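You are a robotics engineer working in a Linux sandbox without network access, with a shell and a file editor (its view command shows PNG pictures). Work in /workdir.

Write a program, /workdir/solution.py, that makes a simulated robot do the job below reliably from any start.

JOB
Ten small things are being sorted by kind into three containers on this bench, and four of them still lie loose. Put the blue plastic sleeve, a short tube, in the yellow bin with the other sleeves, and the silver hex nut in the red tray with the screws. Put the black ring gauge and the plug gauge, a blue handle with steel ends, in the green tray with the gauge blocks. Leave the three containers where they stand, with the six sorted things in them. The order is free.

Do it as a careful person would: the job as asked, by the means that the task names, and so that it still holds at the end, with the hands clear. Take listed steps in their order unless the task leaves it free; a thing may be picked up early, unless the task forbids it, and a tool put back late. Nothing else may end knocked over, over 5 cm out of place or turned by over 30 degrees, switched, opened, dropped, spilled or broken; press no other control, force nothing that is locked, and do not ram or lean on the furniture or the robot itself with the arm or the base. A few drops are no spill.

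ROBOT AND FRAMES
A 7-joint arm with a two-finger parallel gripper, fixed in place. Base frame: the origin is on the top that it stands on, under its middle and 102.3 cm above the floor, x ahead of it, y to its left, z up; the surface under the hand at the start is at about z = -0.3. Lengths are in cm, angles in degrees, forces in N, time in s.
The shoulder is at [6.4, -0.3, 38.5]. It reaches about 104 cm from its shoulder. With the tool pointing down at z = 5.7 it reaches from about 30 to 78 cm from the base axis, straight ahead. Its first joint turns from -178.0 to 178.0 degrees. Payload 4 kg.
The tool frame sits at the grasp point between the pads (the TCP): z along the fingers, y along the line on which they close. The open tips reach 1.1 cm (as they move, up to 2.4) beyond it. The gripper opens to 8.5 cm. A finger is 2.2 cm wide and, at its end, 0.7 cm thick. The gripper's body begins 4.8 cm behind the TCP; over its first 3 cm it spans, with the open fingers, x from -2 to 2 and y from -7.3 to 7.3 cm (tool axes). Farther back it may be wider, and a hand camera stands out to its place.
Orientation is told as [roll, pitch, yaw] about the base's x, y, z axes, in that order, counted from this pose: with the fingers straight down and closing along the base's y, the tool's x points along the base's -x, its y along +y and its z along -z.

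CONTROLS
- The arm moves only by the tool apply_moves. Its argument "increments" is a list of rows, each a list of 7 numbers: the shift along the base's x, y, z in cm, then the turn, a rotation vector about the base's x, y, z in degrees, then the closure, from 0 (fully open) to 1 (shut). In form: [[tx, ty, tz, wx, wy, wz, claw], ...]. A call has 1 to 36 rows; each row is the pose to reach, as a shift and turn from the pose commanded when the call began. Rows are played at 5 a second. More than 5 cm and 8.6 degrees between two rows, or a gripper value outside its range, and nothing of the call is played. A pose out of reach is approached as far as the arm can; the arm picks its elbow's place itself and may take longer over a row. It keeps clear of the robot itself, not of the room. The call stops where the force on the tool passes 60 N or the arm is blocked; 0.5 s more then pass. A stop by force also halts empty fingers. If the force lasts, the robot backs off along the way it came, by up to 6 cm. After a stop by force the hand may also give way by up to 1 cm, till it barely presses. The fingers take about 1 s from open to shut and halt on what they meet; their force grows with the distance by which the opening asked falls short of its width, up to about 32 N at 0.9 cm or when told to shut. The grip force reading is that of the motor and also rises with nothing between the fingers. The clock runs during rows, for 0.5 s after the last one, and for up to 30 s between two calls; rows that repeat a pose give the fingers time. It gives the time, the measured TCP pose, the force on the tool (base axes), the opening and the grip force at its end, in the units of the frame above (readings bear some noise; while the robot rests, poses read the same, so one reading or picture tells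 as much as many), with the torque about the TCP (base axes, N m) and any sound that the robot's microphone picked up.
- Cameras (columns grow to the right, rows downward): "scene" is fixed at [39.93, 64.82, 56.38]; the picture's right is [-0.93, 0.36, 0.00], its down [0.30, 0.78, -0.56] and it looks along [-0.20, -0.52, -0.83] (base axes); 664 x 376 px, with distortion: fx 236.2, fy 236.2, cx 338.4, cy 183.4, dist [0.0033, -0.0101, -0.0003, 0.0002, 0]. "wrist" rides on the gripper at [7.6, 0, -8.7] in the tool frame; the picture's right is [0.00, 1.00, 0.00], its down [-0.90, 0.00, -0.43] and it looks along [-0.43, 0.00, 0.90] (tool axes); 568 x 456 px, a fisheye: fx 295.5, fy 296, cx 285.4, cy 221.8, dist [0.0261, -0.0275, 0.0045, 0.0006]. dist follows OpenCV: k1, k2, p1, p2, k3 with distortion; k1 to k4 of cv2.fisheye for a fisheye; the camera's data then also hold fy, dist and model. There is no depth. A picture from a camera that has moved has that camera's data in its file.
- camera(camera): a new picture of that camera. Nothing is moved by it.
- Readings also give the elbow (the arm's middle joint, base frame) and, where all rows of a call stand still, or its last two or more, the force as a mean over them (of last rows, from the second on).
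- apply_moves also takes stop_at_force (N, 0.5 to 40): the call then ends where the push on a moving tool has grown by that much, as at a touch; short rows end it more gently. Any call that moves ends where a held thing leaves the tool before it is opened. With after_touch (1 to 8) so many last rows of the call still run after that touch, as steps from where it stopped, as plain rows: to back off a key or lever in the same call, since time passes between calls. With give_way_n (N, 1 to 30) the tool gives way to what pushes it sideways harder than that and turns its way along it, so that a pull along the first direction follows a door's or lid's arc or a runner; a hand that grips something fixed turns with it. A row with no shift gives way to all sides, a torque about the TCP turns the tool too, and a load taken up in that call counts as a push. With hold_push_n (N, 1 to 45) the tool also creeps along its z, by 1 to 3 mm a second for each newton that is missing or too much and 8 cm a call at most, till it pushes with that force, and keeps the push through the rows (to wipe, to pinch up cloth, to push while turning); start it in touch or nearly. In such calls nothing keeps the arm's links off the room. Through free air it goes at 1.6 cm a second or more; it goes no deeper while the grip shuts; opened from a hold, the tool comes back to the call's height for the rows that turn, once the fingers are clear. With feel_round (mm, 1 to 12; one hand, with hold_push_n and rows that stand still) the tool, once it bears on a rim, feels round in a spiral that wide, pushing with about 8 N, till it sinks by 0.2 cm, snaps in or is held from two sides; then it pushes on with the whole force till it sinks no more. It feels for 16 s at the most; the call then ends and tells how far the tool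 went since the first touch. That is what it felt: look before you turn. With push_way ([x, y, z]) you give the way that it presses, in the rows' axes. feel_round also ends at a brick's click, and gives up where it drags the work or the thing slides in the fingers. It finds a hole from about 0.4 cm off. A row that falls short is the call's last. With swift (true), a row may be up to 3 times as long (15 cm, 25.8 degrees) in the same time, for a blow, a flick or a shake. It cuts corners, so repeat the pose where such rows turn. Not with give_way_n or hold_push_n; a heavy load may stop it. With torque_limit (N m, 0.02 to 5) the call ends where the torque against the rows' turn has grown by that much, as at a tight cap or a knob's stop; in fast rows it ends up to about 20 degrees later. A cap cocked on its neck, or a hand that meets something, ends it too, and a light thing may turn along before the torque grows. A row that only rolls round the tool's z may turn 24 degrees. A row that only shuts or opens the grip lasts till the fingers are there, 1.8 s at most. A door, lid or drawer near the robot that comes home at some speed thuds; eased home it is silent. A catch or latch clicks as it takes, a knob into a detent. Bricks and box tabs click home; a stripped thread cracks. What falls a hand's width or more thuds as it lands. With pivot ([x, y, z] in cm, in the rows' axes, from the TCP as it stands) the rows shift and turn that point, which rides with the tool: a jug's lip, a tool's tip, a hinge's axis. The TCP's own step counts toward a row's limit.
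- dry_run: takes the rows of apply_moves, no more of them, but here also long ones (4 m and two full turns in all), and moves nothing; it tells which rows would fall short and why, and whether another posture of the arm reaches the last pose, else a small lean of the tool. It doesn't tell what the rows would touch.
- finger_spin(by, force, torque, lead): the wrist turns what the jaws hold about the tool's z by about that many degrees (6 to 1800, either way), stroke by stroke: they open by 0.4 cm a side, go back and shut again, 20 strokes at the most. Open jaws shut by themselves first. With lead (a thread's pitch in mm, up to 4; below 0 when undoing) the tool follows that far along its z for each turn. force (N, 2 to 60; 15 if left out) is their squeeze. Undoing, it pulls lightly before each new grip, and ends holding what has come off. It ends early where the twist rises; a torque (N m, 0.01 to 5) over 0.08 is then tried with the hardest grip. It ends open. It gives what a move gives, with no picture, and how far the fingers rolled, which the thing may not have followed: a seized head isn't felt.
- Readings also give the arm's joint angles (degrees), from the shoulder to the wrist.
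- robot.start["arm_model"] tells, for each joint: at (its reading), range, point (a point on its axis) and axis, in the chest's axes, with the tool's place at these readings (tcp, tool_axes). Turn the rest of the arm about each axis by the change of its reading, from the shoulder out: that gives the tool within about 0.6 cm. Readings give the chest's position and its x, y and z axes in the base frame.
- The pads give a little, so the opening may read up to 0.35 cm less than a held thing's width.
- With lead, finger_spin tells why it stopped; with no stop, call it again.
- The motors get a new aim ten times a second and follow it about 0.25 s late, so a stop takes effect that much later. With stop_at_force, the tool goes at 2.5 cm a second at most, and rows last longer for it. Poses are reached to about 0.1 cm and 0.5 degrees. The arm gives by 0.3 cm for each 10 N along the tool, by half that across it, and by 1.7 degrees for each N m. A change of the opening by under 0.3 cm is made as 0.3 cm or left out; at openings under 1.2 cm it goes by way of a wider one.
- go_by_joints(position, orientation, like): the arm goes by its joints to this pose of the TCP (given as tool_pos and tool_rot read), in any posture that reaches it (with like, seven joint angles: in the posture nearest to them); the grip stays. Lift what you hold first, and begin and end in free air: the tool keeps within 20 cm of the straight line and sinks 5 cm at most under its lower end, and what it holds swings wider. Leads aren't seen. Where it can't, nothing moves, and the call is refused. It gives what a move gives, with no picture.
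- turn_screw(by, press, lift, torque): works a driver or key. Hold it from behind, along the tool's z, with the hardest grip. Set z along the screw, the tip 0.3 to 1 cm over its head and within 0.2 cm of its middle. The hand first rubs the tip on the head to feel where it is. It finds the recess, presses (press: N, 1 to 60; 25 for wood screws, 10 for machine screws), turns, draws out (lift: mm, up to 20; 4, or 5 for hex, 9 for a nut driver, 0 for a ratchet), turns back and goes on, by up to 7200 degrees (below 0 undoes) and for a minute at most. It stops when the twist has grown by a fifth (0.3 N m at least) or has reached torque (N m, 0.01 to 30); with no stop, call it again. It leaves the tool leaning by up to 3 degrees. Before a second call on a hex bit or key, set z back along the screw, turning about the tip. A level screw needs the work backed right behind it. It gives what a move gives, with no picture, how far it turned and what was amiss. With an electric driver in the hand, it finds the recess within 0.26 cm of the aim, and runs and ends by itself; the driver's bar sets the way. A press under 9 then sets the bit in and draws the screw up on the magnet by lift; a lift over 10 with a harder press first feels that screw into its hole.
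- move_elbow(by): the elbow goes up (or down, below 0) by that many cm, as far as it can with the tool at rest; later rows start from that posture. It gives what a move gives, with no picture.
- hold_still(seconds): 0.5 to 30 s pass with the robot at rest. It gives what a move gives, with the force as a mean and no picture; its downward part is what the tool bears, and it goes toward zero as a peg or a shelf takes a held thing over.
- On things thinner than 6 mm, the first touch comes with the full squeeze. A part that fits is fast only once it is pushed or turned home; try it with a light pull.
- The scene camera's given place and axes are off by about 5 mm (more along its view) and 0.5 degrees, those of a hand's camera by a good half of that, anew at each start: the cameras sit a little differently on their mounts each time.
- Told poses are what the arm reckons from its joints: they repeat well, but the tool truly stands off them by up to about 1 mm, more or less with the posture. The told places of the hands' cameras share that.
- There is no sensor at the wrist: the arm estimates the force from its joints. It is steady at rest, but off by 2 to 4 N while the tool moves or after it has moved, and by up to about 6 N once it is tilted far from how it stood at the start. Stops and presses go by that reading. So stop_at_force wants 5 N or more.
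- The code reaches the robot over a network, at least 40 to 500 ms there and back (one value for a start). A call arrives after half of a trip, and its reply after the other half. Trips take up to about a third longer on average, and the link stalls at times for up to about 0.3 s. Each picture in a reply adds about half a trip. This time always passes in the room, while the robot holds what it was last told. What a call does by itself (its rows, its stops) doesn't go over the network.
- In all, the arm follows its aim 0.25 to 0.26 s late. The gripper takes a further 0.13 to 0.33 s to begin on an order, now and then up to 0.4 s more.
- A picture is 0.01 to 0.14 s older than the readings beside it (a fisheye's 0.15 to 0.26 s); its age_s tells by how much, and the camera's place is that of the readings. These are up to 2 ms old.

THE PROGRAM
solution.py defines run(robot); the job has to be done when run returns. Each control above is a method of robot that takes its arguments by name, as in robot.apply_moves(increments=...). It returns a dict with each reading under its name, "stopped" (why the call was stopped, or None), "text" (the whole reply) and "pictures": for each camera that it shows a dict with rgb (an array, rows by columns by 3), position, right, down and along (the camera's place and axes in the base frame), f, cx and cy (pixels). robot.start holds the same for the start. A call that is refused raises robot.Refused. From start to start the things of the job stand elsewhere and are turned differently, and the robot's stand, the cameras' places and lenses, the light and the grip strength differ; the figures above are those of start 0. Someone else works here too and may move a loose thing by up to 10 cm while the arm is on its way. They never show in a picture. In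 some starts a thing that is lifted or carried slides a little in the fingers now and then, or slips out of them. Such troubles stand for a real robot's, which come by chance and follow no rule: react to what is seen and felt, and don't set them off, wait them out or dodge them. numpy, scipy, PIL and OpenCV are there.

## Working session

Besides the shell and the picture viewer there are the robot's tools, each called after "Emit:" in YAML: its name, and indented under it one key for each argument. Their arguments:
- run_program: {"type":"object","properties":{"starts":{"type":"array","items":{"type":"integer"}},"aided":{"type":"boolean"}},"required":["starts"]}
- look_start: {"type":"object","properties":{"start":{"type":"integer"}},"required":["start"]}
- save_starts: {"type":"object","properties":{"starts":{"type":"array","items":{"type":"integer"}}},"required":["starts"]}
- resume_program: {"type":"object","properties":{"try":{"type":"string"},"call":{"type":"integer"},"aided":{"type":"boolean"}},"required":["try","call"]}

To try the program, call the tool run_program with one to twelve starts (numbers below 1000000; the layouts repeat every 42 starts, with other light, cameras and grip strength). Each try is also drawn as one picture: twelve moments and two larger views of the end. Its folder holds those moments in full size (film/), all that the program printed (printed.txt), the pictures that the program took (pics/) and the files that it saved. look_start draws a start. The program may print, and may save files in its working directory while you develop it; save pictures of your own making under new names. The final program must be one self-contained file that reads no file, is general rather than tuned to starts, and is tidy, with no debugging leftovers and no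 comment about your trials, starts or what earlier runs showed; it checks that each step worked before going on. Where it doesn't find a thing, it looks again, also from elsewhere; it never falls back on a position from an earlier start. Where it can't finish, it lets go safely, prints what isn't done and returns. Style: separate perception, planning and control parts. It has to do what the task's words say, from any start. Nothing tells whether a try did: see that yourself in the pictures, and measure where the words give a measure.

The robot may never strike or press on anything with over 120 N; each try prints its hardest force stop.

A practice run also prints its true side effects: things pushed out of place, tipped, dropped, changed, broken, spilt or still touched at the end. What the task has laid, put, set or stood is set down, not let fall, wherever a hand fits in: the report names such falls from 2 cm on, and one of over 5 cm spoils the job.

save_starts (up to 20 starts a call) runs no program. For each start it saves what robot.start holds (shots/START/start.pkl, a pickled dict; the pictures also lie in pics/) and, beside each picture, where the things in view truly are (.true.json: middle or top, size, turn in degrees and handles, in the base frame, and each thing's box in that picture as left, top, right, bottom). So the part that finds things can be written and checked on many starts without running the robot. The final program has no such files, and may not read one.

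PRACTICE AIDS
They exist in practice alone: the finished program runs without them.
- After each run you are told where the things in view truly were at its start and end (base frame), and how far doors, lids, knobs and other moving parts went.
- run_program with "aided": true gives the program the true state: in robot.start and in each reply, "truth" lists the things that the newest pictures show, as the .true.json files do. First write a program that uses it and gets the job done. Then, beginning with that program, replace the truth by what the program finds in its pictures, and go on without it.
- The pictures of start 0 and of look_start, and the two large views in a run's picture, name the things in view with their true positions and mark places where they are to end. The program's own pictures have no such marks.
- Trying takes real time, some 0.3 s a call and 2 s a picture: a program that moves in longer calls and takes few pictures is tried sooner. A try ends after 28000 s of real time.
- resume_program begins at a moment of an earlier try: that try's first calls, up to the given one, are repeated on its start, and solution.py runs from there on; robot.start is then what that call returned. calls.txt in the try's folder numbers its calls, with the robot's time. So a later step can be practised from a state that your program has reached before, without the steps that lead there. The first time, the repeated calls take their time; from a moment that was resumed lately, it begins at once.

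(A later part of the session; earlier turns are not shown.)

```bash
cd /workdir; cat dev/p4_job.py; cat dev/dbg.py; cat dev/sm.py; cat dev/ev.py; cat dev/t5.py; cat dev/ds.py
```

```text
# =============================================================================
# The job
# =============================================================================

class OutOfMeans(StepFailed):
    """A step failed in a way that trying again at once won't mend."""


class Job:
    HIGH_VIEW = 44.0   # the camera's distance for a look around
    CLOSE_VIEW = 24.0  # and for measuring a part
    ROUNDS = 3
    ATTEMPTS = 7
    MOST_LOOKS = 12

    def __init__(self, robot):
        self.kinematics = Kinematics(robot.start)
        self.arm = Arm(robot, self.kinematics)
        self.cameras = Cameras(robot, self.arm)
        self.scene = Scene()
        self.planner = Planner(self.kinematics, self.scene, self.cameras.mount)
        self.held = None          # the grasp with which the hand has a part
        self.failed_grasps = {name: [] for name in PARTS}
        self.undone = list(PARTS)
        DBG['job'] = self  #DBG

    def run(self):
        self.arm.shift(UP * (SAFE_HEIGHT + 4 - self.arm.pose.position[2]), 3.0)
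        self.arm.unwind()
        self.survey()
        self.feel_bench()
        dbg_scene(self.scene)  #DBG
        for _ in range(self.ROUNDS):
            waiting = list(self.undone)
            while waiting:
                name = self.planner.next_part(waiting)
                waiting.remove(name)
                self.sort(name)
            self.inspect()
            if not self.undone:
                return

    # ---- looking ----

    def look(self, target, close=False, unlike=(), slant=0.0):
        distance, lowest = (self.CLOSE_VIEW, self.scene.bench_z + 10) if close else (self.HIGH_VIEW, SAFE_HEIGHT)
        pose = self.planner.view(target, distance, lowest, unlike, slant)
        if pose is None:
            raise StepFailed("there is no view of the place")
        self.go(pose)
        if self.arm.wrist_flipped:
            self.mend_posture()
            self.go(pose)
        self.arm.set_opening(FULL_OPENING)
        DBG['tag'] = 'near' if close else 'high'  #DBG
        return self.cameras.take("wrist")

    def survey(self):
        """Looks over the bench from a safe height, till all things have been seen from nearby."""
        looks = []
        for camera in ("scene", "wrist"):
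            self.scene.add_to_survey(self.cameras.take(camera))
        for _ in range(self.MOST_LOOKS + 4):
            target, slant = self.planner.survey_target(self.arm.pose.position, looks)
            if target is None:
                break
            log('SURVEY', target.round(1), slant)  #DBG
            try:
                self.scene.add_to_survey(self.look(target, slant=slant))
            except StepFailed as trouble:
                print(f"Looking around: {trouble}.")
            looks.append((target, self.scene.survey[-1]))
        missing = [name for name in CONTAINERS if name not in self.scene.containers]
        if missing:
            raise OutOfMeans(f"not found: the {' and the '.join(missing)}")

    def feel_bench(self):
        """Finds the bench's height by touching a bare spot."""
        for position, axes in self.planner.bare_spots()[:3]:
            self.go(Pose(position + UP * 5, axes))
            self.arm.set_opening(0)
            touched = (self.arm.slide(Pose(position + UP * 1.5, axes), 0.5, guarded=True)
                       or self.arm.slide(Pose(position - UP * 2.5, axes), 0.15, guarded=True))
            height = self.arm.pose.position[2] - tip_reach(0)
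            self.arm.shift(UP * 5, 2.0)
            if touched and abs(height - self.scene.bench_z) < 2.0:
                self.scene.set_bench_height(height)
                return
        raise OutOfMeans("the bench wasn't felt where it should be")

    def locate(self, name):
        """A part as a fresh, close picture shows it; where it isn't seen, looks again from elsewhere."""
        searched, cameras, last_place = [], [], None
        for _ in range(self.MOST_LOOKS):
            sighting = self.scene.best_sightings.get(name)
            if sighting is None:
                if not searched:
                    self.scene.notice_parts(self.cameras.take("scene"))
                target = self.planner.search_spot(last_place, searched)
                log('SEARCH', name, target.round(1))  #DBG
                searched.append((target, self.look(target, unlike=cameras)))
                self.scene.notice_parts(searched[-1][1])
                continue
            place = sighting.part.foot
            last_place = place if last_place is None else last_place
            close = sighting.pixel_size <= Scene.SHARP
            log('LOOK', name, place.round(1), close, round(sighting.certainty, 2))  #DBG
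            try:
                picture = self.look(sighting.part.middle, close, cameras)
            finally:
                self.scene.forget(name, near=place)
            self.scene.notice_parts(picture)
            part = self.scene.parts.get(name)
            if part and close and np.linalg.norm(part.foot - place) < 4.0:
                dbg_part(part)  #DBG
                return part
            cameras.append(picture.position)
        raise OutOfMeans("it wasn't found")

    def inspect(self):
        """Looks over the containers once more and notes which parts aren't in theirs."""
        for name in sorted(CONTAINERS, key=lambda one: np.linalg.norm(self.scene.containers[one].foot - self.arm.pose.position)):
            picture = self.look(self.scene.containers[name].foot)
            self.scene.follow_container(name, picture)
            self.scene.notice_parts(picture)
        parts = self.scene.parts
        self.undone = [name for name in PARTS if name not in parts or not self.scene.is_sorted(parts[name])]
        log('INSPECT', self.undone)  #DBG

    # ---- moving parts ----

    def sort(self, name):
        """Works at a part till a picture shows it in its container, or the attempts run out."""
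        for _ in range(self.ATTEMPTS):
            try:
                part = self.locate(name)
                if self.scene.is_sorted(part):
                    self.undone.remove(name)
                    return
                self.move_part(part)
            except StepFailed as trouble:
                print(f"The {name}: {trouble}.")
                log('FAILED', name, trouble)  #DBG
                self.let_go()
                if isinstance(trouble, OutOfMeans):
                    return

    def move_part(self, part):
        """Carries a part to its container or, where no grasp allows that, slides it to a handier spot."""
        failed = self.failed_grasps[part.name]
        container = self.scene.containers[part.kind.home]
        transfer = self.planner.transfer(part, container, failed)
        plan = transfer or self.planner.relocation(part, failed)
        if plan is None:
            raise OutOfMeans("the hand can't get at it")
        grasp, placement = plan
        log('PLAN', part.name, DBG['g', round(grasp.cost, 6)], 'DRAG' * (not transfer), 'place', round(placement.cost, 2), placement.part.foot.round(1))  #DBG
        grasp = self.pick(part, grasp)
        if transfer:
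            if self.arm.slide(grasp.raised(Planner.LIFT), 1.0) or not self.arm.holds_something:
                raise StepFailed("it didn't come up with the hand")
            self.go(placement.hover())
            self.set_down(placement, container)
        else:
            self.arm.follow(self.planner.straight_path(self.arm.pose, placement.pose), 1.0)
        self.arm.set_opening(placement.opening)
        self.held = None
        self.scene.expect(placement.part)
        self.arm.slide(placement.hover(), 1.5)

    def pick(self, part, grasp):
        """Comes over a part, checks that it still lies there, and grips it. Returns the grasp as made."""
        self.arm.set_opening(grasp.opening)
        self.go(grasp.raised(Planner.APPROACH))
        DBG['tag'] = 'hover'  #DBG
        picture = self.cameras.take("wrist")
        seen = find_again(part, picture)
        if seen is None:
            self.scene.expect(part)
            self.scene.notice_parts(picture)
            raise StepFailed("it no longer lies where it was seen")
        # This picture tells best where the part lies between the fingers.
        shift, closing = seen.foot - part.foot, grasp.pose.axes[:, 1] * [1, 1, 0]
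        grasp = grasp.shifted((shift + closing * (shift @ closing)) / 2)
        dbg_part(replace(part, foot=part.foot + (shift + closing * (shift @ closing)) / 2))  #DBG
        goal = grasp.pose_at(grasp.opening)
        self.failed_grasps[part.name].append(grasp)
        self.arm.slide(goal, 0.5, guarded=True)
        if np.linalg.norm(self.arm.pose.position - goal.position) > 0.5:
            raise StepFailed("the fingers met something on their way down")
        self.arm.grip(grasp)
        self.held = grasp
        if abs(self.arm.width - grasp.width) > 0.55:
            raise StepFailed(f"the fingers shut to {self.arm.width:.1f} cm, not to its width")
        self.failed_grasps[part.name].pop()
        return grasp

    def set_down(self, placement, container):
        """Lowers the held part till the container's floor bears it."""
        position, axes = placement.pose
        if not self.arm.slide(Pose(position + UP * 0.8, axes), 0.5, guarded=True):
            self.arm.slide(Pose(position - UP * 0.8, axes), 0.2, guarded=True)
        if not self.arm.holds_something:
            raise StepFailed("it left the fingers on the way")
        log('SETDOWN', (self.arm.pose.position - position).round(2))  #DBG
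        if self.arm.pose.position[2] - position[2] > min(placement.part.height - 0.3, 2.8):
            container.note_taken(placement.part.foot)
            raise StepFailed("it met something above the container's floor")

    def let_go(self):
        """After a failed step: sets down what is still held, opens the fingers and draws the hand back."""
        grasp = self.held
        if grasp and self.arm.holds_something and self.arm.pose.position[2] > grasp.pose.position[2] + 0.5:
            try:
                self.go(grasp.raised(Planner.LIFT))
            except StepFailed as trouble:
                print(f"Taking the {grasp.part.name} back: {trouble}.")
            if self.arm.holds_something:
                self.arm.shift(UP * (grasp.pose.position[2] - 1.0 - self.arm.pose.position[2]), 0.3, guarded=True)
        if grasp:
            self.held = None
            self.scene.expect(replace(grasp.part, foot=self.scene.resting_point(self.arm.pose.position)))
            if self.arm.holds_something:
                self.arm.set_opening(min(self.arm.width + Planner.RELEASE_GAP, FULL_OPENING))
        self.arm.slide(self.planner.way_back(self.arm.pose, self.arm.width), 1.0)

    # ---- moving the hand ----

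    def go(self, goal):
        path = self.planner.path(self.arm.pose, goal, self.arm.width, self.held)
        if path is None:
            raise StepFailed("there is no clear way for the hand")
        self.arm.follow(path, 3.0 if self.held else 4.5)

    def mend_posture(self):
        self.go(self.planner.outstretched_pose())
        self.arm.unflip_wrist()


def run(robot):
    job = Job(robot)
    try:
        job.run()
    except StepFailed as trouble:
        print(f"Stopping: {trouble}.")
        with contextlib.suppress(StepFailed):
            job.let_go()
    for name in job.undone:
        print(f"Not done: the {name} isn't in the {PARTS[name].home}.")
    dbg_end()  #DBG
DBG = {'LOG': [], 'T': {}, 'tag': 'first'}
def log(*a):
    with open('dbg.txt', 'a') as f: print(*a, file=f)
def dbg_move(arm, rows, steps, options):
    r = arm.reading
    extra = [l for l in r['text'].split('\n') if l.split(':')[0] not in ('t','mean force','tool_pos','tool_rot','ft_force','torque','width','finger_force','joint angles','elbow','chest position','chest axes',"joints allow a turn about the tool's z of")]
    log('   mv t=%.1f n=%d' % (r['t'], len(rows)), r['tool_pos'], 'err', np.round(arm.pose.position - steps[-1][0].position, 2), 'F', r['ft_force'], 'w %.2f/%.2f ff %.0f' % (r['width'], arm.opening, r['finger_force']), np.round(r['joint angles']).astype(int).tolist(), 'G' if options else '', extra or '')
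def dbg_picture(arm, cam, r):
    import json
    DBG['LOG'].append(dict(tag=DBG['tag'], cam=cam, truth=r.get('truth') or [], width=arm.width, pos=arm.reading['tool_pos'], rot=arm.reading['tool_rot'], elbow=arm.reading['elbow']))
    json.dump(DBG['LOG'], open('log.json', 'w')); log('   PIC', len(DBG['LOG']) - 1, cam)
def dbg_part(part):
    T = [t for t in DBG['LOG'][-1]['truth'] if t['name'].endswith(part.name)]
    if T:
        t = min(T, key=lambda t: np.linalg.norm(t['centre'] - part.middle)); c = t['centre'] - (part.name == 'plug gauge') * .5 * turn('z', t['yaw'] * DEG)[:, 0]
        log('ERR', part.name, (part.middle - c).round(2), round(wrap(part.yaw / DEG - t['yaw'], 180 if part.lying else 60)) * bool(part.kind.sides or part.lying), part.lying, t['tilt'])
def dbg_scene(sc):
    L = lambda q: '(%.1f %.1f y%.0f %.1fx%.1f)' % (q.x, q.y, wrap(q.yaw, np.pi) / DEG, 2 * q.half_x, 2 * q.half_y)
    T = {t['name']: t for l in DBG['LOG'] for t in l['truth'] if 'centre' in t}
    log('SCENE z', round(sc.bench_z, 2), 'bottles', *map(L, sc.bottles), 'tall', *map(L, sc.tall_things), 'true', [(t['centre'], t['yaw'], t['foot_top_z'][0]) for n, t in T.items() if n == 'spray bottle'])
    for n, c in sc.containers.items(): log('SCENE', n, c.foot.round(1), round(c.yaw / DEG), *map(L, c.load))
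def dbg_end():
    import time
    log('END t', DBG['job'].arm.reading['t'], 'cpu', round(time.process_time()), 'pics', len(DBG['LOG']))


import sys,glob,re,numpy as np
for d in sorted(glob.glob('/workdir/runs/'+sys.argv[1]+'*'),key=lambda d:int(d.split('start')[1])):
    L=open(d+'/dbg.txt').read().split('\n'); errs=[np.array(re.search(r'\[(.*?)\]',l).group(1).split(),float) for l in L if l.startswith('ERR')]
    J=np.array([eval(re.findall(r'\[[-\d, ]+\]',l)[0]) for l in L if l.startswith('   mv')])
    print(d.split('/')[-1],[l for l in L if l.startswith('END')],'maxerr',np.round(max([np.hypot(*e[:2]) for e in errs],default=0),2),'surv',sum(l.startswith('SURVEY') for l in L),'srch',sum(l.startswith('SEARCH') for l in L),'J',np.abs(J[2:,[2,4,6]]).max(0),'elb',sum('  elbow' in l for l in L))
    for l in L:
        if l.startswith('FAILED') or 'DRAG' in l or 'unflip' in l or 'hidden' in l or (len(sys.argv)>2 and l.startswith('SCENE z')): print('    ',l.replace('the move was stopped: stopped in','').replace('; the commanded pose is now the measured one','')[:230])
        elif l.startswith('   mv') and "['" in l and 'left the tool' not in l: print('    ',l[3:14],l[l.index("['"):][:150])
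import sys,time,itertools
import ds
src=''.join(open(f).read() for f in('p0_common.py','p1_perception.py','dbg.py')); exec(compile(src,'src','exec'))
def mkpic(e):
    ax=Rotation.from_euler('xyz',e['rot'],degrees=True).as_matrix()@np.diag([-1.,1,-1]); pos=np.array(e['pos'])
    S=np.vstack([finger_spheres(e['width']),body_spheres(e['width'])]); S[:,:3]=pos+S[:,:3]@ax.T
    J=[np.array([6,0,38.5]),np.array(e['elbow']),pos-ax[:,2]*31]
    A=np.vstack([np.linspace(a,b,10) for a,b in zip(J,J[1:])])
    return Picture(e['pic'],np.vstack([S,np.column_stack([A,np.full(len(A),6.)])]))
def tool(e): return Pose(np.array(e['pos']),Rotation.from_euler('xyz',e['rot'],degrees=True).as_matrix()@np.diag([-1.,1,-1]))
def report(sc,e):
    o,a=e['lay']['frame']; L=lambda q:'(%.1f %.1f y%.0f %.1fx%.1f)'%(*((np.array([q.x,q.y,0])-o)@turn('z',a))[:2],wrap(q.yaw-a,np.pi)/DEG,2*q.half_x,2*q.half_y)
    for n,c in sc.containers.items(): print('  ',n,(c.foot-e['lay'][n][0])[:2].round(2),round(wrap(c.yaw-e['lay'][n][1],np.pi)/DEG,1),*map(L,c.contents))
    print('   clutter',*map(L,sc.clutter))
    print('   parts',*['%s %.1f/%.2f'%(s.part.name[:4],np.linalg.norm((s.part.foot-e['parts'][s.part.name]['centre'])[:2]),s.certainty) for s in sc.sightings])
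exec(open('ev.py').read())
log=lambda *a:0
for r in '005_start0 005_start4 005_start29 006_start5 006_start9 006_start19 006_start20 006_start27'.split():
    S=list(ds.starts([int(r.split('start')[1])])); err=hand_camera_error(mkpic(S[1]),tool(S[1]),S[1]['width'])
    E=S[1:]+[e for e in ds.run(r) if e['tag'].split()[0] in('first','over','high')]; sc=Scene(); t=time.time()
    for e in E:
        if e['cam']=='wrist': e['pic']['position']=e['pic']['position']+tool(e).axes@err
        sc.add_to_survey(mkpic(e))
    sc.bench_z=e["z"]; log=print; sc.fit_fixtures(); log=lambda *a:0; print(r,round(time.time()-t,1)); report(sc,e)
import json,glob,os,numpy as np,cv2
from cam import loadpic,proj
from tr import load,truth
DEG=np.pi/180
def rz(a): return np.array([[np.cos(a),-np.sin(a),0],[np.sin(a),np.cos(a),0],[0,0,1]])
L={'yellow bin':(28.05,-6.95,10),'red tray':(27.95,23.05,0),'green tray':(0,0,0)}
N={'yellow parts bin':'yellow bin','reject tray':'red tray','pass tray':'green tray'}
def layout(T):
    out={}
    for t in T:
        if t['name'] in N and 'top' in t:
            n=N[t['name']]; z=t['top'][2]-(.4 if 'bin' in n else .5)
            out[n]=(np.array([*t['top'][:2],z]),(t['yaw']-(90 if 'bin' in n else 0))*DEG)
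            a=(t['yaw']-L[n][2])*DEG; o=out[n][0]-rz(a)@[L[n][0],L[n][1],0]
    if not out: return None
    for k,(x,y,w) in L.items(): out.setdefault(k,(o+rz(a)@[x,y,0],a+(w-90)*DEG if w else a))
    out['frame']=(o,a); out['bottle']=(o+rz(a)@[58.1,-16.8,0],a)
    return out
def parts(T,lay):
    o,a=lay['frame']; P={}
    for t in T:
        n={'protective sleeve':'sleeve'}.get(t['name'],t['name'])
        if n in('sleeve','hex nut','ring gauge','plug gauge'):
            l=(np.array(t['centre'])-o)@rz(a)
            if n=='sleeve' and min(np.hypot(l[0]-26.8,l[1]),np.hypot(l[0]-29.3,l[1]+13.8))<1.5: continue
            P[n]=t
    return P
def starts(rng=range(30)):
    for s in rng:
        d=load(s); T=truth(s); lay=layout(T); P=parts(T,lay)
        for c in('scene','wrist'):
            yield dict(id=f's{s}_{c}',run=f's{s}',tag='start',cam=c,pic=d['pictures'][c],lay=lay,parts=P,z=lay['frame'][0][2],width=d['width'],pos=d['tool_pos'],rot=d['tool_rot'],elbow=d['elbow'])
def run(r):
    D='/workdir/runs/'+r
    if not os.path.exists(D+'/log.json'): return
    LG=json.load(open(D+'/log.json')); fs=sorted(glob.glob(D+'/pics/*.png'),key=lambda f:(int(os.path.basename(f).split('_')[0]),f))[2:]
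    lay=layout([t for l in LG for t in l['truth']]); P={}
    if lay is None: return
    for l in LG[::-1]: P.update(parts(l['truth'],lay))
    for l,f in zip(LG,fs):
        P={**P,**parts(l['truth'],lay)}
        yield dict(id=r+'/'+os.path.basename(f)[:-4],run=r,tag=l['tag'],cam=l['cam'],pic=loadpic(f[:-4]),lay=lay,parts=P,z=lay['frame'][0][2],width=l['width'],pos=l['pos'],rot=l['rot'],elbow=l['elbow'])
def runs(pat='*'):
    for r in sorted(glob.glob('/workdir/runs/'+pat)): yield from run(os.path.basename(r))
```

```bash
cd /workdir; sed -n 1,290p dev/p2_planning.py
```

```text
# =============================================================================
# Planning
# =============================================================================

DOWN = np.diag([1.0, -1.0, -1.0])  # fingers down, the hand camera toward +x
SAFE_HEIGHT = 34.0  # a TCP this high clears all that stands on the bench


def tightness(clearance, wanted, least):
    """The cost of having less than the wanted clearance; endless below the least."""
    return np.where(clearance < least, np.inf, np.maximum(1 - clearance / wanted, 0) ** 2)


def cheapest(known_cost, further_cost, batch=150):
    """The index and cost of the best candidate; further_cost is asked only while it can matter."""
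    order = np.argsort(known_cost)
    order = order[np.isfinite(known_cost[order])]
    best, best_cost = None, np.inf
    for first in range(0, len(order), batch):
        some = order[first:first + batch]
        if known_cost[some[0]] >= best_cost:
            break
        cost = known_cost[some] + further_cost(some)
        if cost.min() < best_cost:
            best, best_cost = some[cost.argmin()], cost.min()
    return best, best_cost


class Kinematics:
    """The arm as shoulder, elbow and wrist, with the elbow at its highest."""

    NEAREST_WRIST = 25.0
    MOST_SPIN = 150 * DEG
    ELBOW_SWAY = 6.0  # how far the elbow is let drift from its highest place

    def __init__(self, start):
        model = start["arm_model"]
        points = np.array(model["point"])
        self.shoulder = np.array(start["chest position"]) + [*points[0, :2], points[1, 2]]
        self.upper_arm = np.linalg.norm(points[3] - points[1])
        self.forearm = np.linalg.norm(points[5] - points[3])
        self.hand = np.linalg.norm(np.array(model["tcp"]) - points[5])

    def bearing(self, positions):
        offset = positions - self.shoulder
        return np.arctan2(offset[..., 1], offset[..., 0])

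    def wrist(self, positions, axes):
        return positions - self.hand * axes[..., 2]

    def elbow(self, wrist):
        span = np.linalg.norm(wrist - self.shoulder, axis=-1, keepdims=True)
        line = (wrist - self.shoulder) / span
        over = UP - line * line[..., 2:]
        over /= np.linalg.norm(over, axis=-1, keepdims=True) + 1e-9
        cos = (self.upper_arm ** 2 + span ** 2 - self.forearm ** 2) / (2 * self.upper_arm * span)
        cos = np.clip(cos, -1, 1)
        return self.shoulder + self.upper_arm * (cos * line + np.sqrt(1 - cos ** 2) * over)

    def link_points(self, positions, axes):
        """Points along the outer upper arm and the forearm, with the elbow swayed to either side."""
        wrist = self.wrist(positions, axes)
        sway = turn("z", self.bearing(wrist))[:, :, 1] * self.ELBOW_SWAY
        points = []
        for elbow in self.elbow(wrist) + np.multiply.outer([-1, 1], sway):
            points += [self.shoulder + share * (elbow - self.shoulder) for share in np.linspace(0.55, 0.9, 4)]
            points += [elbow + share * (wrist - elbow) for share in np.linspace(0, 1, 8)]
        return np.stack(points, axis=1)

    def to_states(self, positions, axes):
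        """Poses as position, lean (two angles) and spin, counted in the arm's own upright plane."""
        local = turn("z", -self.bearing(positions)) @ axes
        hinge = np.cross(-UP, local[..., 2])
        sine = np.linalg.norm(hinge, axis=-1, keepdims=True)
        lean = hinge / (sine + 1e-9) * np.arctan2(sine, -local[..., 2:, 2])
        spun = DOWN @ Rotation.from_rotvec(-lean).as_matrix() @ local
        spin = np.arctan2(spun[..., 1, :1], spun[..., 0, :1])
        return np.concatenate([positions, lean[..., :2], spin], axis=-1)

    def to_poses(self, states):
        positions = states[..., :3]
        lean = Rotation.from_rotvec(states[..., 3:] * [1, 1, 0]).as_matrix()
        return Pose(positions, turn("z", self.bearing(positions)) @ lean @ DOWN @ turn("z", states[..., 5]))

    def spare_reach(self, positions, axes):
        """By how much the wrist stays within the outer and the inner limit of its reach."""
        offset = self.wrist(positions, axes) - self.shoulder
        outer = self.upper_arm + self.forearm - np.linalg.norm(offset, axis=-1)
        return outer, np.linalg.norm(offset[..., :2], axis=-1) - self.NEAREST_WRIST

    def strain(self, positions, axes):
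        """The cost of poses near the arm's limits; endless beyond them."""
        outer, inner = self.spare_reach(positions, axes)
        wrist = self.wrist(positions, axes)
        wrist_bend = np.sum((wrist - self.elbow(wrist)) * axes[..., 2], axis=-1) / self.forearm
        spin = np.abs(self.to_states(positions, axes)[..., 5])
        cost = tightness(outer, 2.5, 0.2) + 0.5 * tightness(inner, 2.5, 0.3) + 0.6 * (spin / self.MOST_SPIN) ** 3
        cost += 0.4 * (wrist_bend > np.cos(10 * DEG))  # a straight wrist makes the elbow swing
        return np.where((spin > self.MOST_SPIN) | (wrist_bend < np.cos(108 * DEG)), np.inf, cost)


@dataclass
class Grasp:
    part: Part           # the part as it lies once the fingers have shut on it
    pose: Pose           # where the fingers shut
    way_out: np.ndarray  # the line on which the hand comes and goes
    width: float         # of the part between the pads
    opening: float       # on the way in
    tip_height: float    # of the tips over what the part rests on
    firm: bool           # whether it is good for carrying, not just for sliding
    cost: float

    def pose_at(self, opening):
        """The grasp's pose, drawn back as far as wider fingers need to keep off the floor."""
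        position, axes = self.pose
        sunk = self.part.foot[2] + self.tip_height - (position[2] - tip_drop(axes, opening))
        return self.raised(max(sunk, 0))

    def raised(self, height):
        return Pose(self.pose.position + self.way_out * height / self.way_out[2], self.pose.axes)

    def shifted(self, by):
        return replace(self, part=replace(self.part, foot=self.part.foot + by),
                       pose=Pose(self.pose.position + by, self.pose.axes))

    def load(self):
        """The held part as spheres in the tool frame."""
        spheres = self.part.spheres()
        spheres[:, :3] = (spheres[:, :3] - self.pose.position) @ self.pose.axes
        return spheres


@dataclass
class Placement:
    part: Part      # the part as it will lie
    pose: Pose      # where the fingers open
    rise: float     # how far over that pose the way down begins
    opening: float  # on the way out
    cost: float

    def hover(self):
        return Pose(self.pose.position + UP * self.rise, self.pose.axes)


class Planner:
    """Chooses views, grasps, placements and paths among the things of a scene."""

    APPROACH = 5.0      # the height from which the hand comes down on a part
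    LIFT = 3.0          # the height to which it first takes the part up
    LINK_RADIUS = 6.0
    LAST_GAP = 0.4      # the play around a part before the fingers grip it
    RELEASE_GAP = 1.1   # the play with which they leave it

    def __init__(self, kinematics, scene, camera_mount):
        self.kinematics = kinematics
        self.scene = scene
        self.camera_mount = camera_mount

    def clearance(self, positions, axes, opening, ignore=None, load=None):
        """For each pose, the least gap between the arm, hand or load and anything else."""
        solids = STAND + self.scene.solids(ignore)
        body = body_spheres(opening)
        spheres = np.vstack([body, finger_spheres(opening)] + ([] if load is None else [load]))
        points = place_points(spheres, positions, axes)
        gap = (distance_to_solids(solids, points) - spheres[:, 3]).min(axis=1)
        over_bench = (points[:, :len(body), 2] - body[:, 3]).min(axis=1) - self.scene.bench_z
        tall = [solid for solid in solids if solid.top > 6]
        links = distance_to_solids(tall, self.kinematics.link_points(positions, axes))
        # The bench's height is better known than any outline, so a gap to it counts double.
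        return np.minimum.reduce([gap, 2 * over_bench, links.min(axis=1) - self.LINK_RADIUS])

    # ---- views ----

    def view(self, target, distance, lowest, unlike=(), best_slant=0.0):
        """A pose from which the hand camera looks down on a point, away from earlier camera places."""
        slant, side, spin, aim, farther = combinations(
            np.arange(0, 61, 10) * DEG, np.arange(0, 360, 45) * DEG, np.arange(-90, 91, 30) * DEG,
            np.array([-5, 5, 15, 25]) * DEG, [0, 4, 8, 14, 22])
        ray = (turn("z", side) @ turn("y", -slant) @ turn("z", -side)) @ DOWN @ turn("z", spin)
        axes = turn("z", self.kinematics.bearing(target)) @ ray @ turn("y", aim)
        sight = ray[:, :, 2] @ turn("z", self.kinematics.bearing(target)).T
        cameras = target - sight * (distance + farther)[:, None]
        positions = cameras - axes @ self.camera_mount
        cost = (self.kinematics.strain(positions, axes) + ((slant - best_slant) / (30 * DEG)) ** 2 + farther / 12
                + 0.3 * np.abs(spin) + np.abs(aim - 12 * DEG))
        for camera in unlike:
            cost += 4 * tightness(np.linalg.norm(cameras - camera, axis=1), 0.4 * distance, 0)
        cost[positions[:, 2] < lowest] = np.inf
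        screens = STAND + self.scene.clutter + [wall for box in self.scene.containers.values() for wall in box.walls()]

        def further_cost(some):
            blocked = sight_blocked(cameras[some, None], np.tile(target + 2 * AROUND, (len(some), 1, 1)), screens, 1.0)
            gap = self.clearance(positions[some], axes[some], FULL_OPENING)
            return 2 * blocked.sum(axis=1) + 4 * tightness(gap, 5.0, 2.5)

        best, _ = cheapest(cost, further_cost)
        return None if best is None else Pose(positions[best], axes[best])

    def survey_target(self, hand, looks):
        """The next point to look at from high up and the best slant for it; no point once all is seen."""
        scene = self.scene
        work = [thing.foot for thing in (*scene.containers.values(), *scene.parts.values())]
        wanted = [(container.foot, 0.0) for container in scene.containers.values()]
        wanted += [(seen.part.foot, 0.0) for seen in scene.best_sightings.values() if seen.pixel_size > 0.175]
        for solid in scene.clutter:
            middle = np.array([solid.x, solid.y, 8.0])
            if any(np.linalg.norm(middle - place) < 25 for place in work):
                wanted.append((middle, 35 * DEG))
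        wanted = [one for one in wanted if all(np.linalg.norm(one[0] - aim) > 5 for aim, _ in looks)]
        if wanted:
            return min(wanted, key=lambda one: np.linalg.norm(one[0] - hand))
        return self.search_spot(None, looks) if len(work) < len(CONTAINERS) + len(PARTS) else None, 0.0

    def search_spot(self, last_place, looks):
        """The likeliest patch of the bench that earlier looks (aim, picture) haven't shown."""
        grid = level_grid(UP * (self.scene.bench_z + 1), WORK_RADIUS, WORK_RADIUS, 3.0)
        spots = grid.reshape(-1, 3)
        beyond = np.maximum(self.scene.beyond_known_bench(spots), 0)
        chance = np.exp(-beyond / 8 - (0 if last_place is None else np.linalg.norm(spots - last_place, axis=1) / 20))
        chance *= (beyond < 25) & (distance_to_solids(STAND + self.scene.solids(), spots) > 1.5)
        chance *= np.abs(self.kinematics.bearing(spots)) < 140 * DEG
        for aim, picture in looks:
            some = np.flatnonzero(chance)
            shown = self.scene.in_plain_view(picture, spots[some]) & (picture.pixel_size(spots[some]) < Scene.SHARP)
            chance[some] *= np.where(shown | (np.linalg.norm(spots[some] - aim, axis=1) < 9), 0.01, 1)
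        patches = ndimage.gaussian_filter(chance.reshape(grid.shape[:2]), 3).ravel() * chance
        return spots[patches.argmax()]

    # ---- grasps ----

    @staticmethod
    def grasp_options(part):
        """Columns of heading, pitch, roll, twist and shift.

        The hand pitches about the line on which it closes and rolls about the level line across
        that. A lying part may be met at a twist, which the shutting fingers take out, and at a
        shift from its middle.
        """
        pitches = np.arange(-80, 81, 5)
        if not part.lying:
            angles, shifts = (np.arange(0, 360, 10), pitches, [-10, 0, 10], [0]), [0]
        elif part.name == "plug gauge":
            angles = ([0, 180], pitches, np.arange(-30, 31, 10), np.arange(-35, 36, 7))
            shifts = [-2.4, -1.0, 0, 1.0, 2.4]
        else:
            angles, shifts = ([0, 90, 180, 270], pitches, [-20, -10, 0, 10, 20], [-20, -10, 0, 10, 20]), [0]
        *angles, shift = combinations(*angles, shifts)
        return (*(angle * DEG for angle in angles), shift)

    def grasps(self, part, failed=(), firm_only=True):
        """Yields the best grasp of a part for each slant of the hand, cheapest first."""
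        heading, pitch, roll, twist, shift = self.grasp_options(part)
        rolled = turn("z", part.yaw + heading + twist) @ turn("x", roll)
        axes = rolled @ turn("y", pitch) @ DOWN
        way_out = (rolled @ turn("y", pitch * np.abs(pitch) / (100 * DEG)))[:, :, 2]
        width, span = self.width_and_span(part, heading, pitch, twist)
        slim = part.name == "plug gauge"
        tip_height = np.where(slim & (roll != 0), 0.1, max(0.2, part.height - 3.0))
        drop = np.maximum(tip_drop(axes, width), tip_drop(axes, width + self.LAST_GAP))
        spot = part.middle + np.outer(shift, turn("z", part.yaw)[:, 0])
        positions = self.centre_pads(part, spot, rolled, axes, part.foot[2] + tip_height + drop)
        firm = (np.maximum(np.abs(roll), np.abs(twist)) < 25 * DEG) & (np.abs(shift) + np.abs(roll) / (20 * DEG) < 1.6)

        cost = (self.kinematics.strain(positions, axes) + (pitch / (45 * DEG)) ** 2 + (twist / (18 * DEG)) ** 2
                + np.abs(roll) / ((20 if part.lying else 6) * DEG) + np.abs(shift) / 2)
        if part.kind.sides and not part.lying:
            cost += 0.5 * (wrap(heading, 60 * DEG) / (30 * DEG)) ** 2
        for earlier in failed:
            cost += 1.0 * (np.einsum("nij,ij->n", axes, earlier.pose.axes) > 1 + 2 * np.cos(20 * DEG))
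        usable = np.isfinite(cost) & (span < FULL_OPENING - 0.9) & (firm | (not firm_only))

        def fit(index):
            """The further cost and the opening that best balance play and clearance."""
            trials = []
            plays = (1.3, 1.0) if slim and roll[index] else (2.4, 1.7, 1.1, 0.8)
            for play in plays:
                opening = min(span[index] + play, FULL_OPENING)
                lowest = max(tip_drop(axes[index], opening) - drop[index], 0)
                along = np.outer(np.linspace(lowest, self.APPROACH, 6), way_out[index] / way_out[index, 2])
                gap = self.clearance(positions[index] + along, axes[[index] * 6], opening, part.name).min()
                trials.append((6 * tightness(gap, 2.0, 0.1) + 0.9 * (plays[0] - play) ** 2, opening))
                if gap > 2.0 or gap < -1.0:
                    break
            return min(trials)

        queue = []
        for size in np.unique(width[usable]):
            some = np.flatnonzero(usable & (width == size))
            gaps = self.clearance(positions[some], axes[some], size + self.LAST_GAP, part.name)
            queue += [(total, index, None) for total, index in zip(cost[some] + 6 * tightness(gaps, 2.0, 0.1), some)]
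```

```bash
cd /workdir; sed -n 290,540p dev/p2_planning.py; ls runs
```

```text
            queue += [(total, index, None) for total, index in zip(cost[some] + 6 * tightness(gaps, 2.0, 0.1), some)]
        heapq.heapify(queue)
        slants = set()
        while queue and np.isfinite(queue[0][0]):
            total, index, opening = heapq.heappop(queue)
            if (pitch[index], roll[index], width[index]) in slants:
                continue
            if opening is None:
                extra, opening = fit(index)
                heapq.heappush(queue, (max(total, cost[index] + extra), index, opening))
                continue
            slants.add((pitch[index], roll[index], width[index]))
            yaw = part.yaw + twist[index]
            foot = spot[index] - shift[index] * turn("z", yaw)[:, 0] - UP * part.height / 2
            DBG['g', round(total, 6)] = np.round([heading[index] / DEG, pitch[index] / DEG, roll[index] / DEG, twist[index] / DEG, shift[index], opening, total], 1).tolist()  #DBG
            yield Grasp(replace(part, foot=foot, yaw=yaw), Pose(positions[index], axes[index]), way_out[index],
                        width[index], opening, tip_height[index], firm[index], total)

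    @staticmethod
    def width_and_span(part, heading, pitch, twist):
        """The part's width between the pads, and the opening that just passes over it."""
        by_ends = part.lying & (np.abs(np.sin(heading)) > 0.5)
        width = np.where(by_ends, part.kind.length, part.kind.diameter)
        covered = 2.2 + 2.6 * np.abs(np.sin(pitch))
        return width, width / np.cos(twist) + covered * np.abs(np.tan(twist))

    @staticmethod
    def centre_pads(part, spots, rolled, axes, heights):
        """TCP positions at given heights that centre the pads' overlap with the part on its spots."""
        positions = spots + rolled[:, :, 2] * ((heights - spots[:, 2]) / rolled[:, 2, 2])[:, None]
        tip = tip_reach(part.kind.diameter)
        pad = np.column_stack(combinations(np.linspace(-1, 1, 7) * PAD_HALF_WIDTH, [0],
                                           np.linspace(tip - PAD_LENGTH, tip, 12)))
        points = place_points(pad, positions, axes)
        overlap = points[..., 2] < part.foot[2] + part.height
        along = np.einsum("npk,nk->np", points - spots[:, None], rolled[:, :, 0])
        middle = (along * overlap).sum(axis=1) / np.maximum(overlap.sum(axis=1), 1)
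        return positions - rolled[:, :, 0] * middle[:, None]

    def next_part(self, names):
        """The first of the named parts, unless one that lies close by it is easier to take."""
        parts = self.scene.parts
        if names[0] not in parts:
            return names[0]
        close = [name for name in names if name in parts and np.linalg.norm(parts[name].foot - parts[names[0]].foot) < 11]
        return min(close, key=lambda name: next((grasp.cost for grasp in self.grasps(parts[name])), np.inf))

    # ---- placements ----

    @staticmethod
    def ways_to_rest(grasp):
        """Yields a grasp as it is and, for a part that has fallen over, turned to stand it up; with costs."""
        part, (position, axes) = grasp.part, grasp.pose
        fallen = part.lying and part.name != "plug gauge"
        yield grasp, 3.0 * fallen
        if fallen and grasp.width == part.kind.diameter:
            for sense in (-1, 1):
                tumble = Rotation.from_rotvec(turn("z", part.yaw)[:, 1] * sense * np.pi / 2).as_matrix()
                upright = replace(part, lying=False)
                pose = Pose(upright.middle + tumble @ (position - part.middle), tumble @ axes)
                sunk = part.foot[2] + 0.1 + tip_drop(pose.axes, grasp.width) - pose.position[2]
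                if pose.axes[2, 2] < -0.5 and sunk < 0.9:
                    yield replace(grasp, part=upright, pose=Pose(pose.position + UP * max(sunk, 0), pose.axes)), 0.0

    def placement(self, grasp, container):
        """The best way to set a grasped part down on a free patch of a container's floor, or None."""
        kind, part = container.kind, grasp.part
        x, y, swing = combinations(np.arange(-10, 11), np.arange(-6, 7), np.arange(0, 360, 10) * DEG)
        feet = container.to_base(np.column_stack([x, y, np.full(len(x), kind.floor)]))
        positions, axes = self.carried_to(grasp, feet, swing)
        load = grasp.load()
        points = place_points(load, positions, axes)
        to_walls = (container.depth_inside(points) - load[:, 3]).min(axis=1)
        others = container.contents + self.scene.part_solids(part.name)
        to_others = (distance_to_solids(others, points) - load[:, 3]).min(axis=1)
        cost = (self.kinematics.strain(positions, axes) + 4 * tightness(to_walls, 2.0, 0.4)
                + 5 * tightness(to_others, 2.5, 0.3))
        cost += 0.3 * (12 - np.hypot(x, y)) if self.scene.more_to_come(part) else 0.02 * np.hypot(x, y)
        opening = min(grasp.width + self.RELEASE_GAP, FULL_OPENING)
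        rise = kind.height - kind.floor + 2.0
        shifts = np.outer(np.linspace(0, 1, 4) ** 1.5 * rise, UP)
        best, total = cheapest(cost, lambda some: 6 * tightness(np.minimum.reduce(
            [self.clearance(positions[some] + shift, axes[some], opening, part.name) for shift in shifts]), 2.0, 0.1))
        if best is None:
            return None
        return Placement(replace(part, foot=feet[best], yaw=part.yaw + swing[best]),
                         Pose(positions[best], axes[best]), rise, opening, total)

    @staticmethod
    def carried_to(grasp, feet, swing):
        """The hand's poses with its part on other spots, swung about the upright."""
        swung = turn("z", swing)
        return Pose(feet + swung @ (grasp.pose.position - grasp.part.foot), swung @ grasp.pose.axes)

    def transfer(self, part, container, failed=()):
        """The grasp and the placement that are best together, or None."""
        best, best_cost = None, np.inf
        for grasp in itertools.islice(self.grasps(part, failed), 24):
            if grasp.cost + 0.5 > best_cost:
                break
            for resting, extra in self.ways_to_rest(grasp):
                placement = self.placement(resting, container) if grasp.cost + extra < best_cost else None
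                if placement and grasp.cost + extra + placement.cost < best_cost:
                    best, best_cost = (grasp, placement), grasp.cost + extra + placement.cost
        return best

    def relocation(self, part, failed=()):
        """A grasp and a placement that slide an awkward part to where it is easier to take, or None."""
        distance, way, swing = combinations([0, 2, 4, 6, 9, 12], np.arange(0, 360, 20) * DEG,
                                            np.arange(-60, 61, 15) * DEG)
        moves = turn("z", way)[:, :, 0] * distance[:, None]
        ease = self.awkwardness(part, part.foot + moves, swing)
        gain = self.awkwardness(part, part.foot[None], np.zeros(1))[0] - ease
        ease += distance / 30 + np.abs(swing) / 4
        ease[(gain < 0.3) | (self.scene.beyond_known_bench(part.foot + moves) > 2)] = np.inf
        best, best_cost = None, np.inf
        for grasp in itertools.islice(self.grasps(part, failed, firm_only=False), 8):
            load = grasp.load()
            least = min(self.clearance(*self.carried_to(grasp, part.foot[None], np.zeros(1)),
                                       grasp.width, part.name, load)[0] - 0.1, 0.5)

            def sweep_cost(some):
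                on_the_way = [self.carried_to(grasp, part.foot + share * moves[some], share * swing[some])
                              for share in np.linspace(0.125, 1, 8)]
                return np.maximum.reduce([
                    self.kinematics.strain(*poses)
                    + 3 * tightness(self.clearance(*poses, grasp.width, part.name, load), 1.5, least)
                    for poses in on_the_way])

            index, cost = cheapest(ease, sweep_cost, batch=60)
            if grasp.cost + cost < best_cost:
                foot, best_cost = part.foot + moves[index], grasp.cost + cost
                best = grasp, Placement(replace(part, foot=foot, yaw=grasp.part.yaw + swing[index]),
                                        self.carried_to(grasp, foot, swing[index]), self.LIFT,
                                        grasp.width + self.LAST_GAP, cost)
        return best

    def awkwardness(self, part, feet, swing):
        """How hard a part would be to take on other spots, for lack of reach or of room."""
        offset = (feet - self.kinematics.shoulder)[:, :2]
        distance = np.linalg.norm(offset, axis=1)
        crosswise = np.abs(np.sin(part.yaw + swing - self.kinematics.bearing(feet))) * part.lying
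        handy = self.kinematics.upper_arm + self.kinematics.forearm + (0 if part.name == "sleeve" else 10)
        room = distance_to_solids(STAND + self.scene.solids(part.name), feet[:, None] + np.outer([1, 6, 12], UP))
        return (np.maximum(distance + 12 * crosswise - handy, 0) / 3 + np.maximum(22 - distance, 0) / 5
                + 3 * tightness(room - part.radius, np.array([4, 8, 9]), -np.inf).sum(axis=1))

    def bare_spots(self):
        """Poses for touching the bench with shut fingers between the known things, roomiest first."""
        known = [thing.foot for thing in (*self.scene.containers.values(), *self.scene.parts.values())]
        spots = np.array([np.mean(three, axis=0) for three in itertools.combinations_with_replacement(known, 3)])
        spots[:, 2] = self.scene.bench_z + tip_reach(0)
        positions, axes = self.kinematics.to_poses(np.column_stack([spots, np.zeros_like(spots)]))
        cost = self.kinematics.strain(positions, axes) + tightness(self.clearance(positions, axes, FULL_OPENING), 9, 1)
        return [Pose(positions[index], axes[index]) for index in np.argsort(cost) if np.isfinite(cost[index])]

    # ---- paths ----

    def way_back(self, pose, opening):
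        """A pose a little up or back from another, whichever leaves more room."""
        positions = pose.position + np.linspace(UP, -pose.axes[:, 2], 4) * 4.0
        axes = np.repeat(pose.axes[None], len(positions), axis=0)
        room = np.minimum(self.clearance(positions, axes, opening), 2.0)
        return Pose(positions[(room + np.minimum(np.minimum(*self.kinematics.spare_reach(positions, axes)), 0)).argmax()],
                    pose.axes)

    def outstretched_pose(self):
        """A pose high over the containers with the hand nearly in line with the forearm."""
        bearing = self.kinematics.bearing(np.mean([solid[:2] + (0,) for solid in self.scene.solids()], axis=0))
        position = self.kinematics.shoulder + turn("z", bearing) @ [76.0, 0.0, 8.0]
        return self.kinematics.to_poses(np.array([*position, 0.0, -55 * DEG, 0.0]))

    def path(self, start, goal, opening, held=None):
        """Poses in small steps that lead clear of everything, or None."""
        first, last = self.kinematics.to_states(*start), self.kinematics.to_states(*goal)
        ignore, load = (held.part.name, held.load()) if held else (None, None)
        routes = list(self.routes(first, last))
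        end_gaps = self.clearance(*self.kinematics.to_poses(np.array([first, last])), opening, ignore, load)

        def hazard(corners):
            positions, axes = self.kinematics.to_poses(self.in_steps(corners))
            spare = np.minimum(*self.kinematics.spare_reach(positions, axes))
            if spare.min() < min(0.1, spare[0] - 0.01):
                return np.inf
            # Near its ends a route need not be roomier than the ends are.
            from_ends = np.linalg.norm(positions[:, None] - positions[[0, -1]], axis=2)
            wanted = np.minimum((end_gaps + 0.15 * from_ends).min(axis=1), 2.0 if held else 3.0)
            gap = self.clearance(positions, axes, opening, ignore, load)
            if held:
                over_bench = place_points(load, positions, axes)[..., 2] - load[:, 3] - self.scene.bench_z
                gap = np.minimum(gap, over_bench.min(axis=1))
            if np.any(gap < np.minimum(wanted - 0.3, 0.4)):
                return np.inf
            return 80 * np.maximum(wanted - gap, 0).max() ** 2 + (self.exposure(positions, held.part) if held else 0)

        effort = np.array([self.effort(corners, held) for corners in routes])
        best, _ = cheapest(effort, lambda some: np.array([hazard(routes[index]) for index in some]), batch=1)
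        return None if best is None else self.kinematics.to_poses(self.in_steps(routes[best]))

    def straight_path(self, start, goal):
        ends = np.array([self.kinematics.to_states(*start), self.kinematics.to_states(*goal)])
        return self.kinematics.to_poses(self.in_steps(ends))

    @staticmethod
    def routes(first, last):
        """Yields the corner states of routes: straight, or up, across and down, also by a detour."""
        def at(state, height):
            return np.array([*state[:2], height, *state[3:]])

        yield np.array([first, last])
        across = np.cross(UP, last[:3] - first[:3])
        across /= np.linalg.norm(across) + 1e-9
        lowest = max(first[2], last[2])
        heights = lowest + np.array([0, 1.5, 4, 8, 14, 22, 33])
        for height in heights[heights < max(lowest, SAFE_HEIGHT) + 12]:
            yield np.array([first, at(first, height), at(last, height), last])
            for aside, share, turned in itertools.product((0, -7, 7, -15, 15, -25, 25), (0.2, 0.45, 0.65, 0.8),
                                                          (0, 0.5, 1)):
                via = first + np.repeat([share, turned], 3) * (last - first)
                via[:3] += aside * across
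                for rise_from in (at(first, height), at(via, first[2])):
                    yield np.array([first, rise_from, at(via, height), at(last, height), last])

    @staticmethod
    def step_counts(corners):
        legs = np.diff(corners, axis=0)
        return np.maximum(np.linalg.norm(legs[:, :3], axis=1) / 1.4, np.linalg.norm(legs[:, 3:], axis=1) / (3.5 * DEG))

    def in_steps(self, corners):
        legs = [np.linspace(a, b, int(np.ceil(count)) + 1)[1:]
                for a, b, count in zip(corners, corners[1:], self.step_counts(corners))]
        return np.vstack([corners[0], *legs])

    def effort(self, corners, held):
        """A route's length; with a part in hand, weighted by how far the part could fall."""
        heights = (corners[1:, 2] + corners[:-1, 2]) / 2 - corners[:, 2].min()
        return self.step_counts(corners) @ (1 + heights * (0.4 if held else 0))

    def exposure(self, positions, part):
        """The cost of carrying a part over the wrong containers or past the bench's edge."""
        cost = 3.0 * np.sum(self.scene.beyond_known_bench(positions) > 2)
        for container in self.scene.containers.values():
            if container.name != part.kind.home:
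                cost += 0.5 * container.kind.height * np.sum(container.depth_inside(positions) > -2)
        return cost


003_start4
004_start29
005_start0
005_start29
005_start4
006_start15
006_start19
006_start20
006_start27
006_start5
006_start6
006_start9
007_start0
007_start24
007_start6
008_start24
008_start42
008_start43
008_start44
008_start45
008_start46
008_start47
008_start49
```

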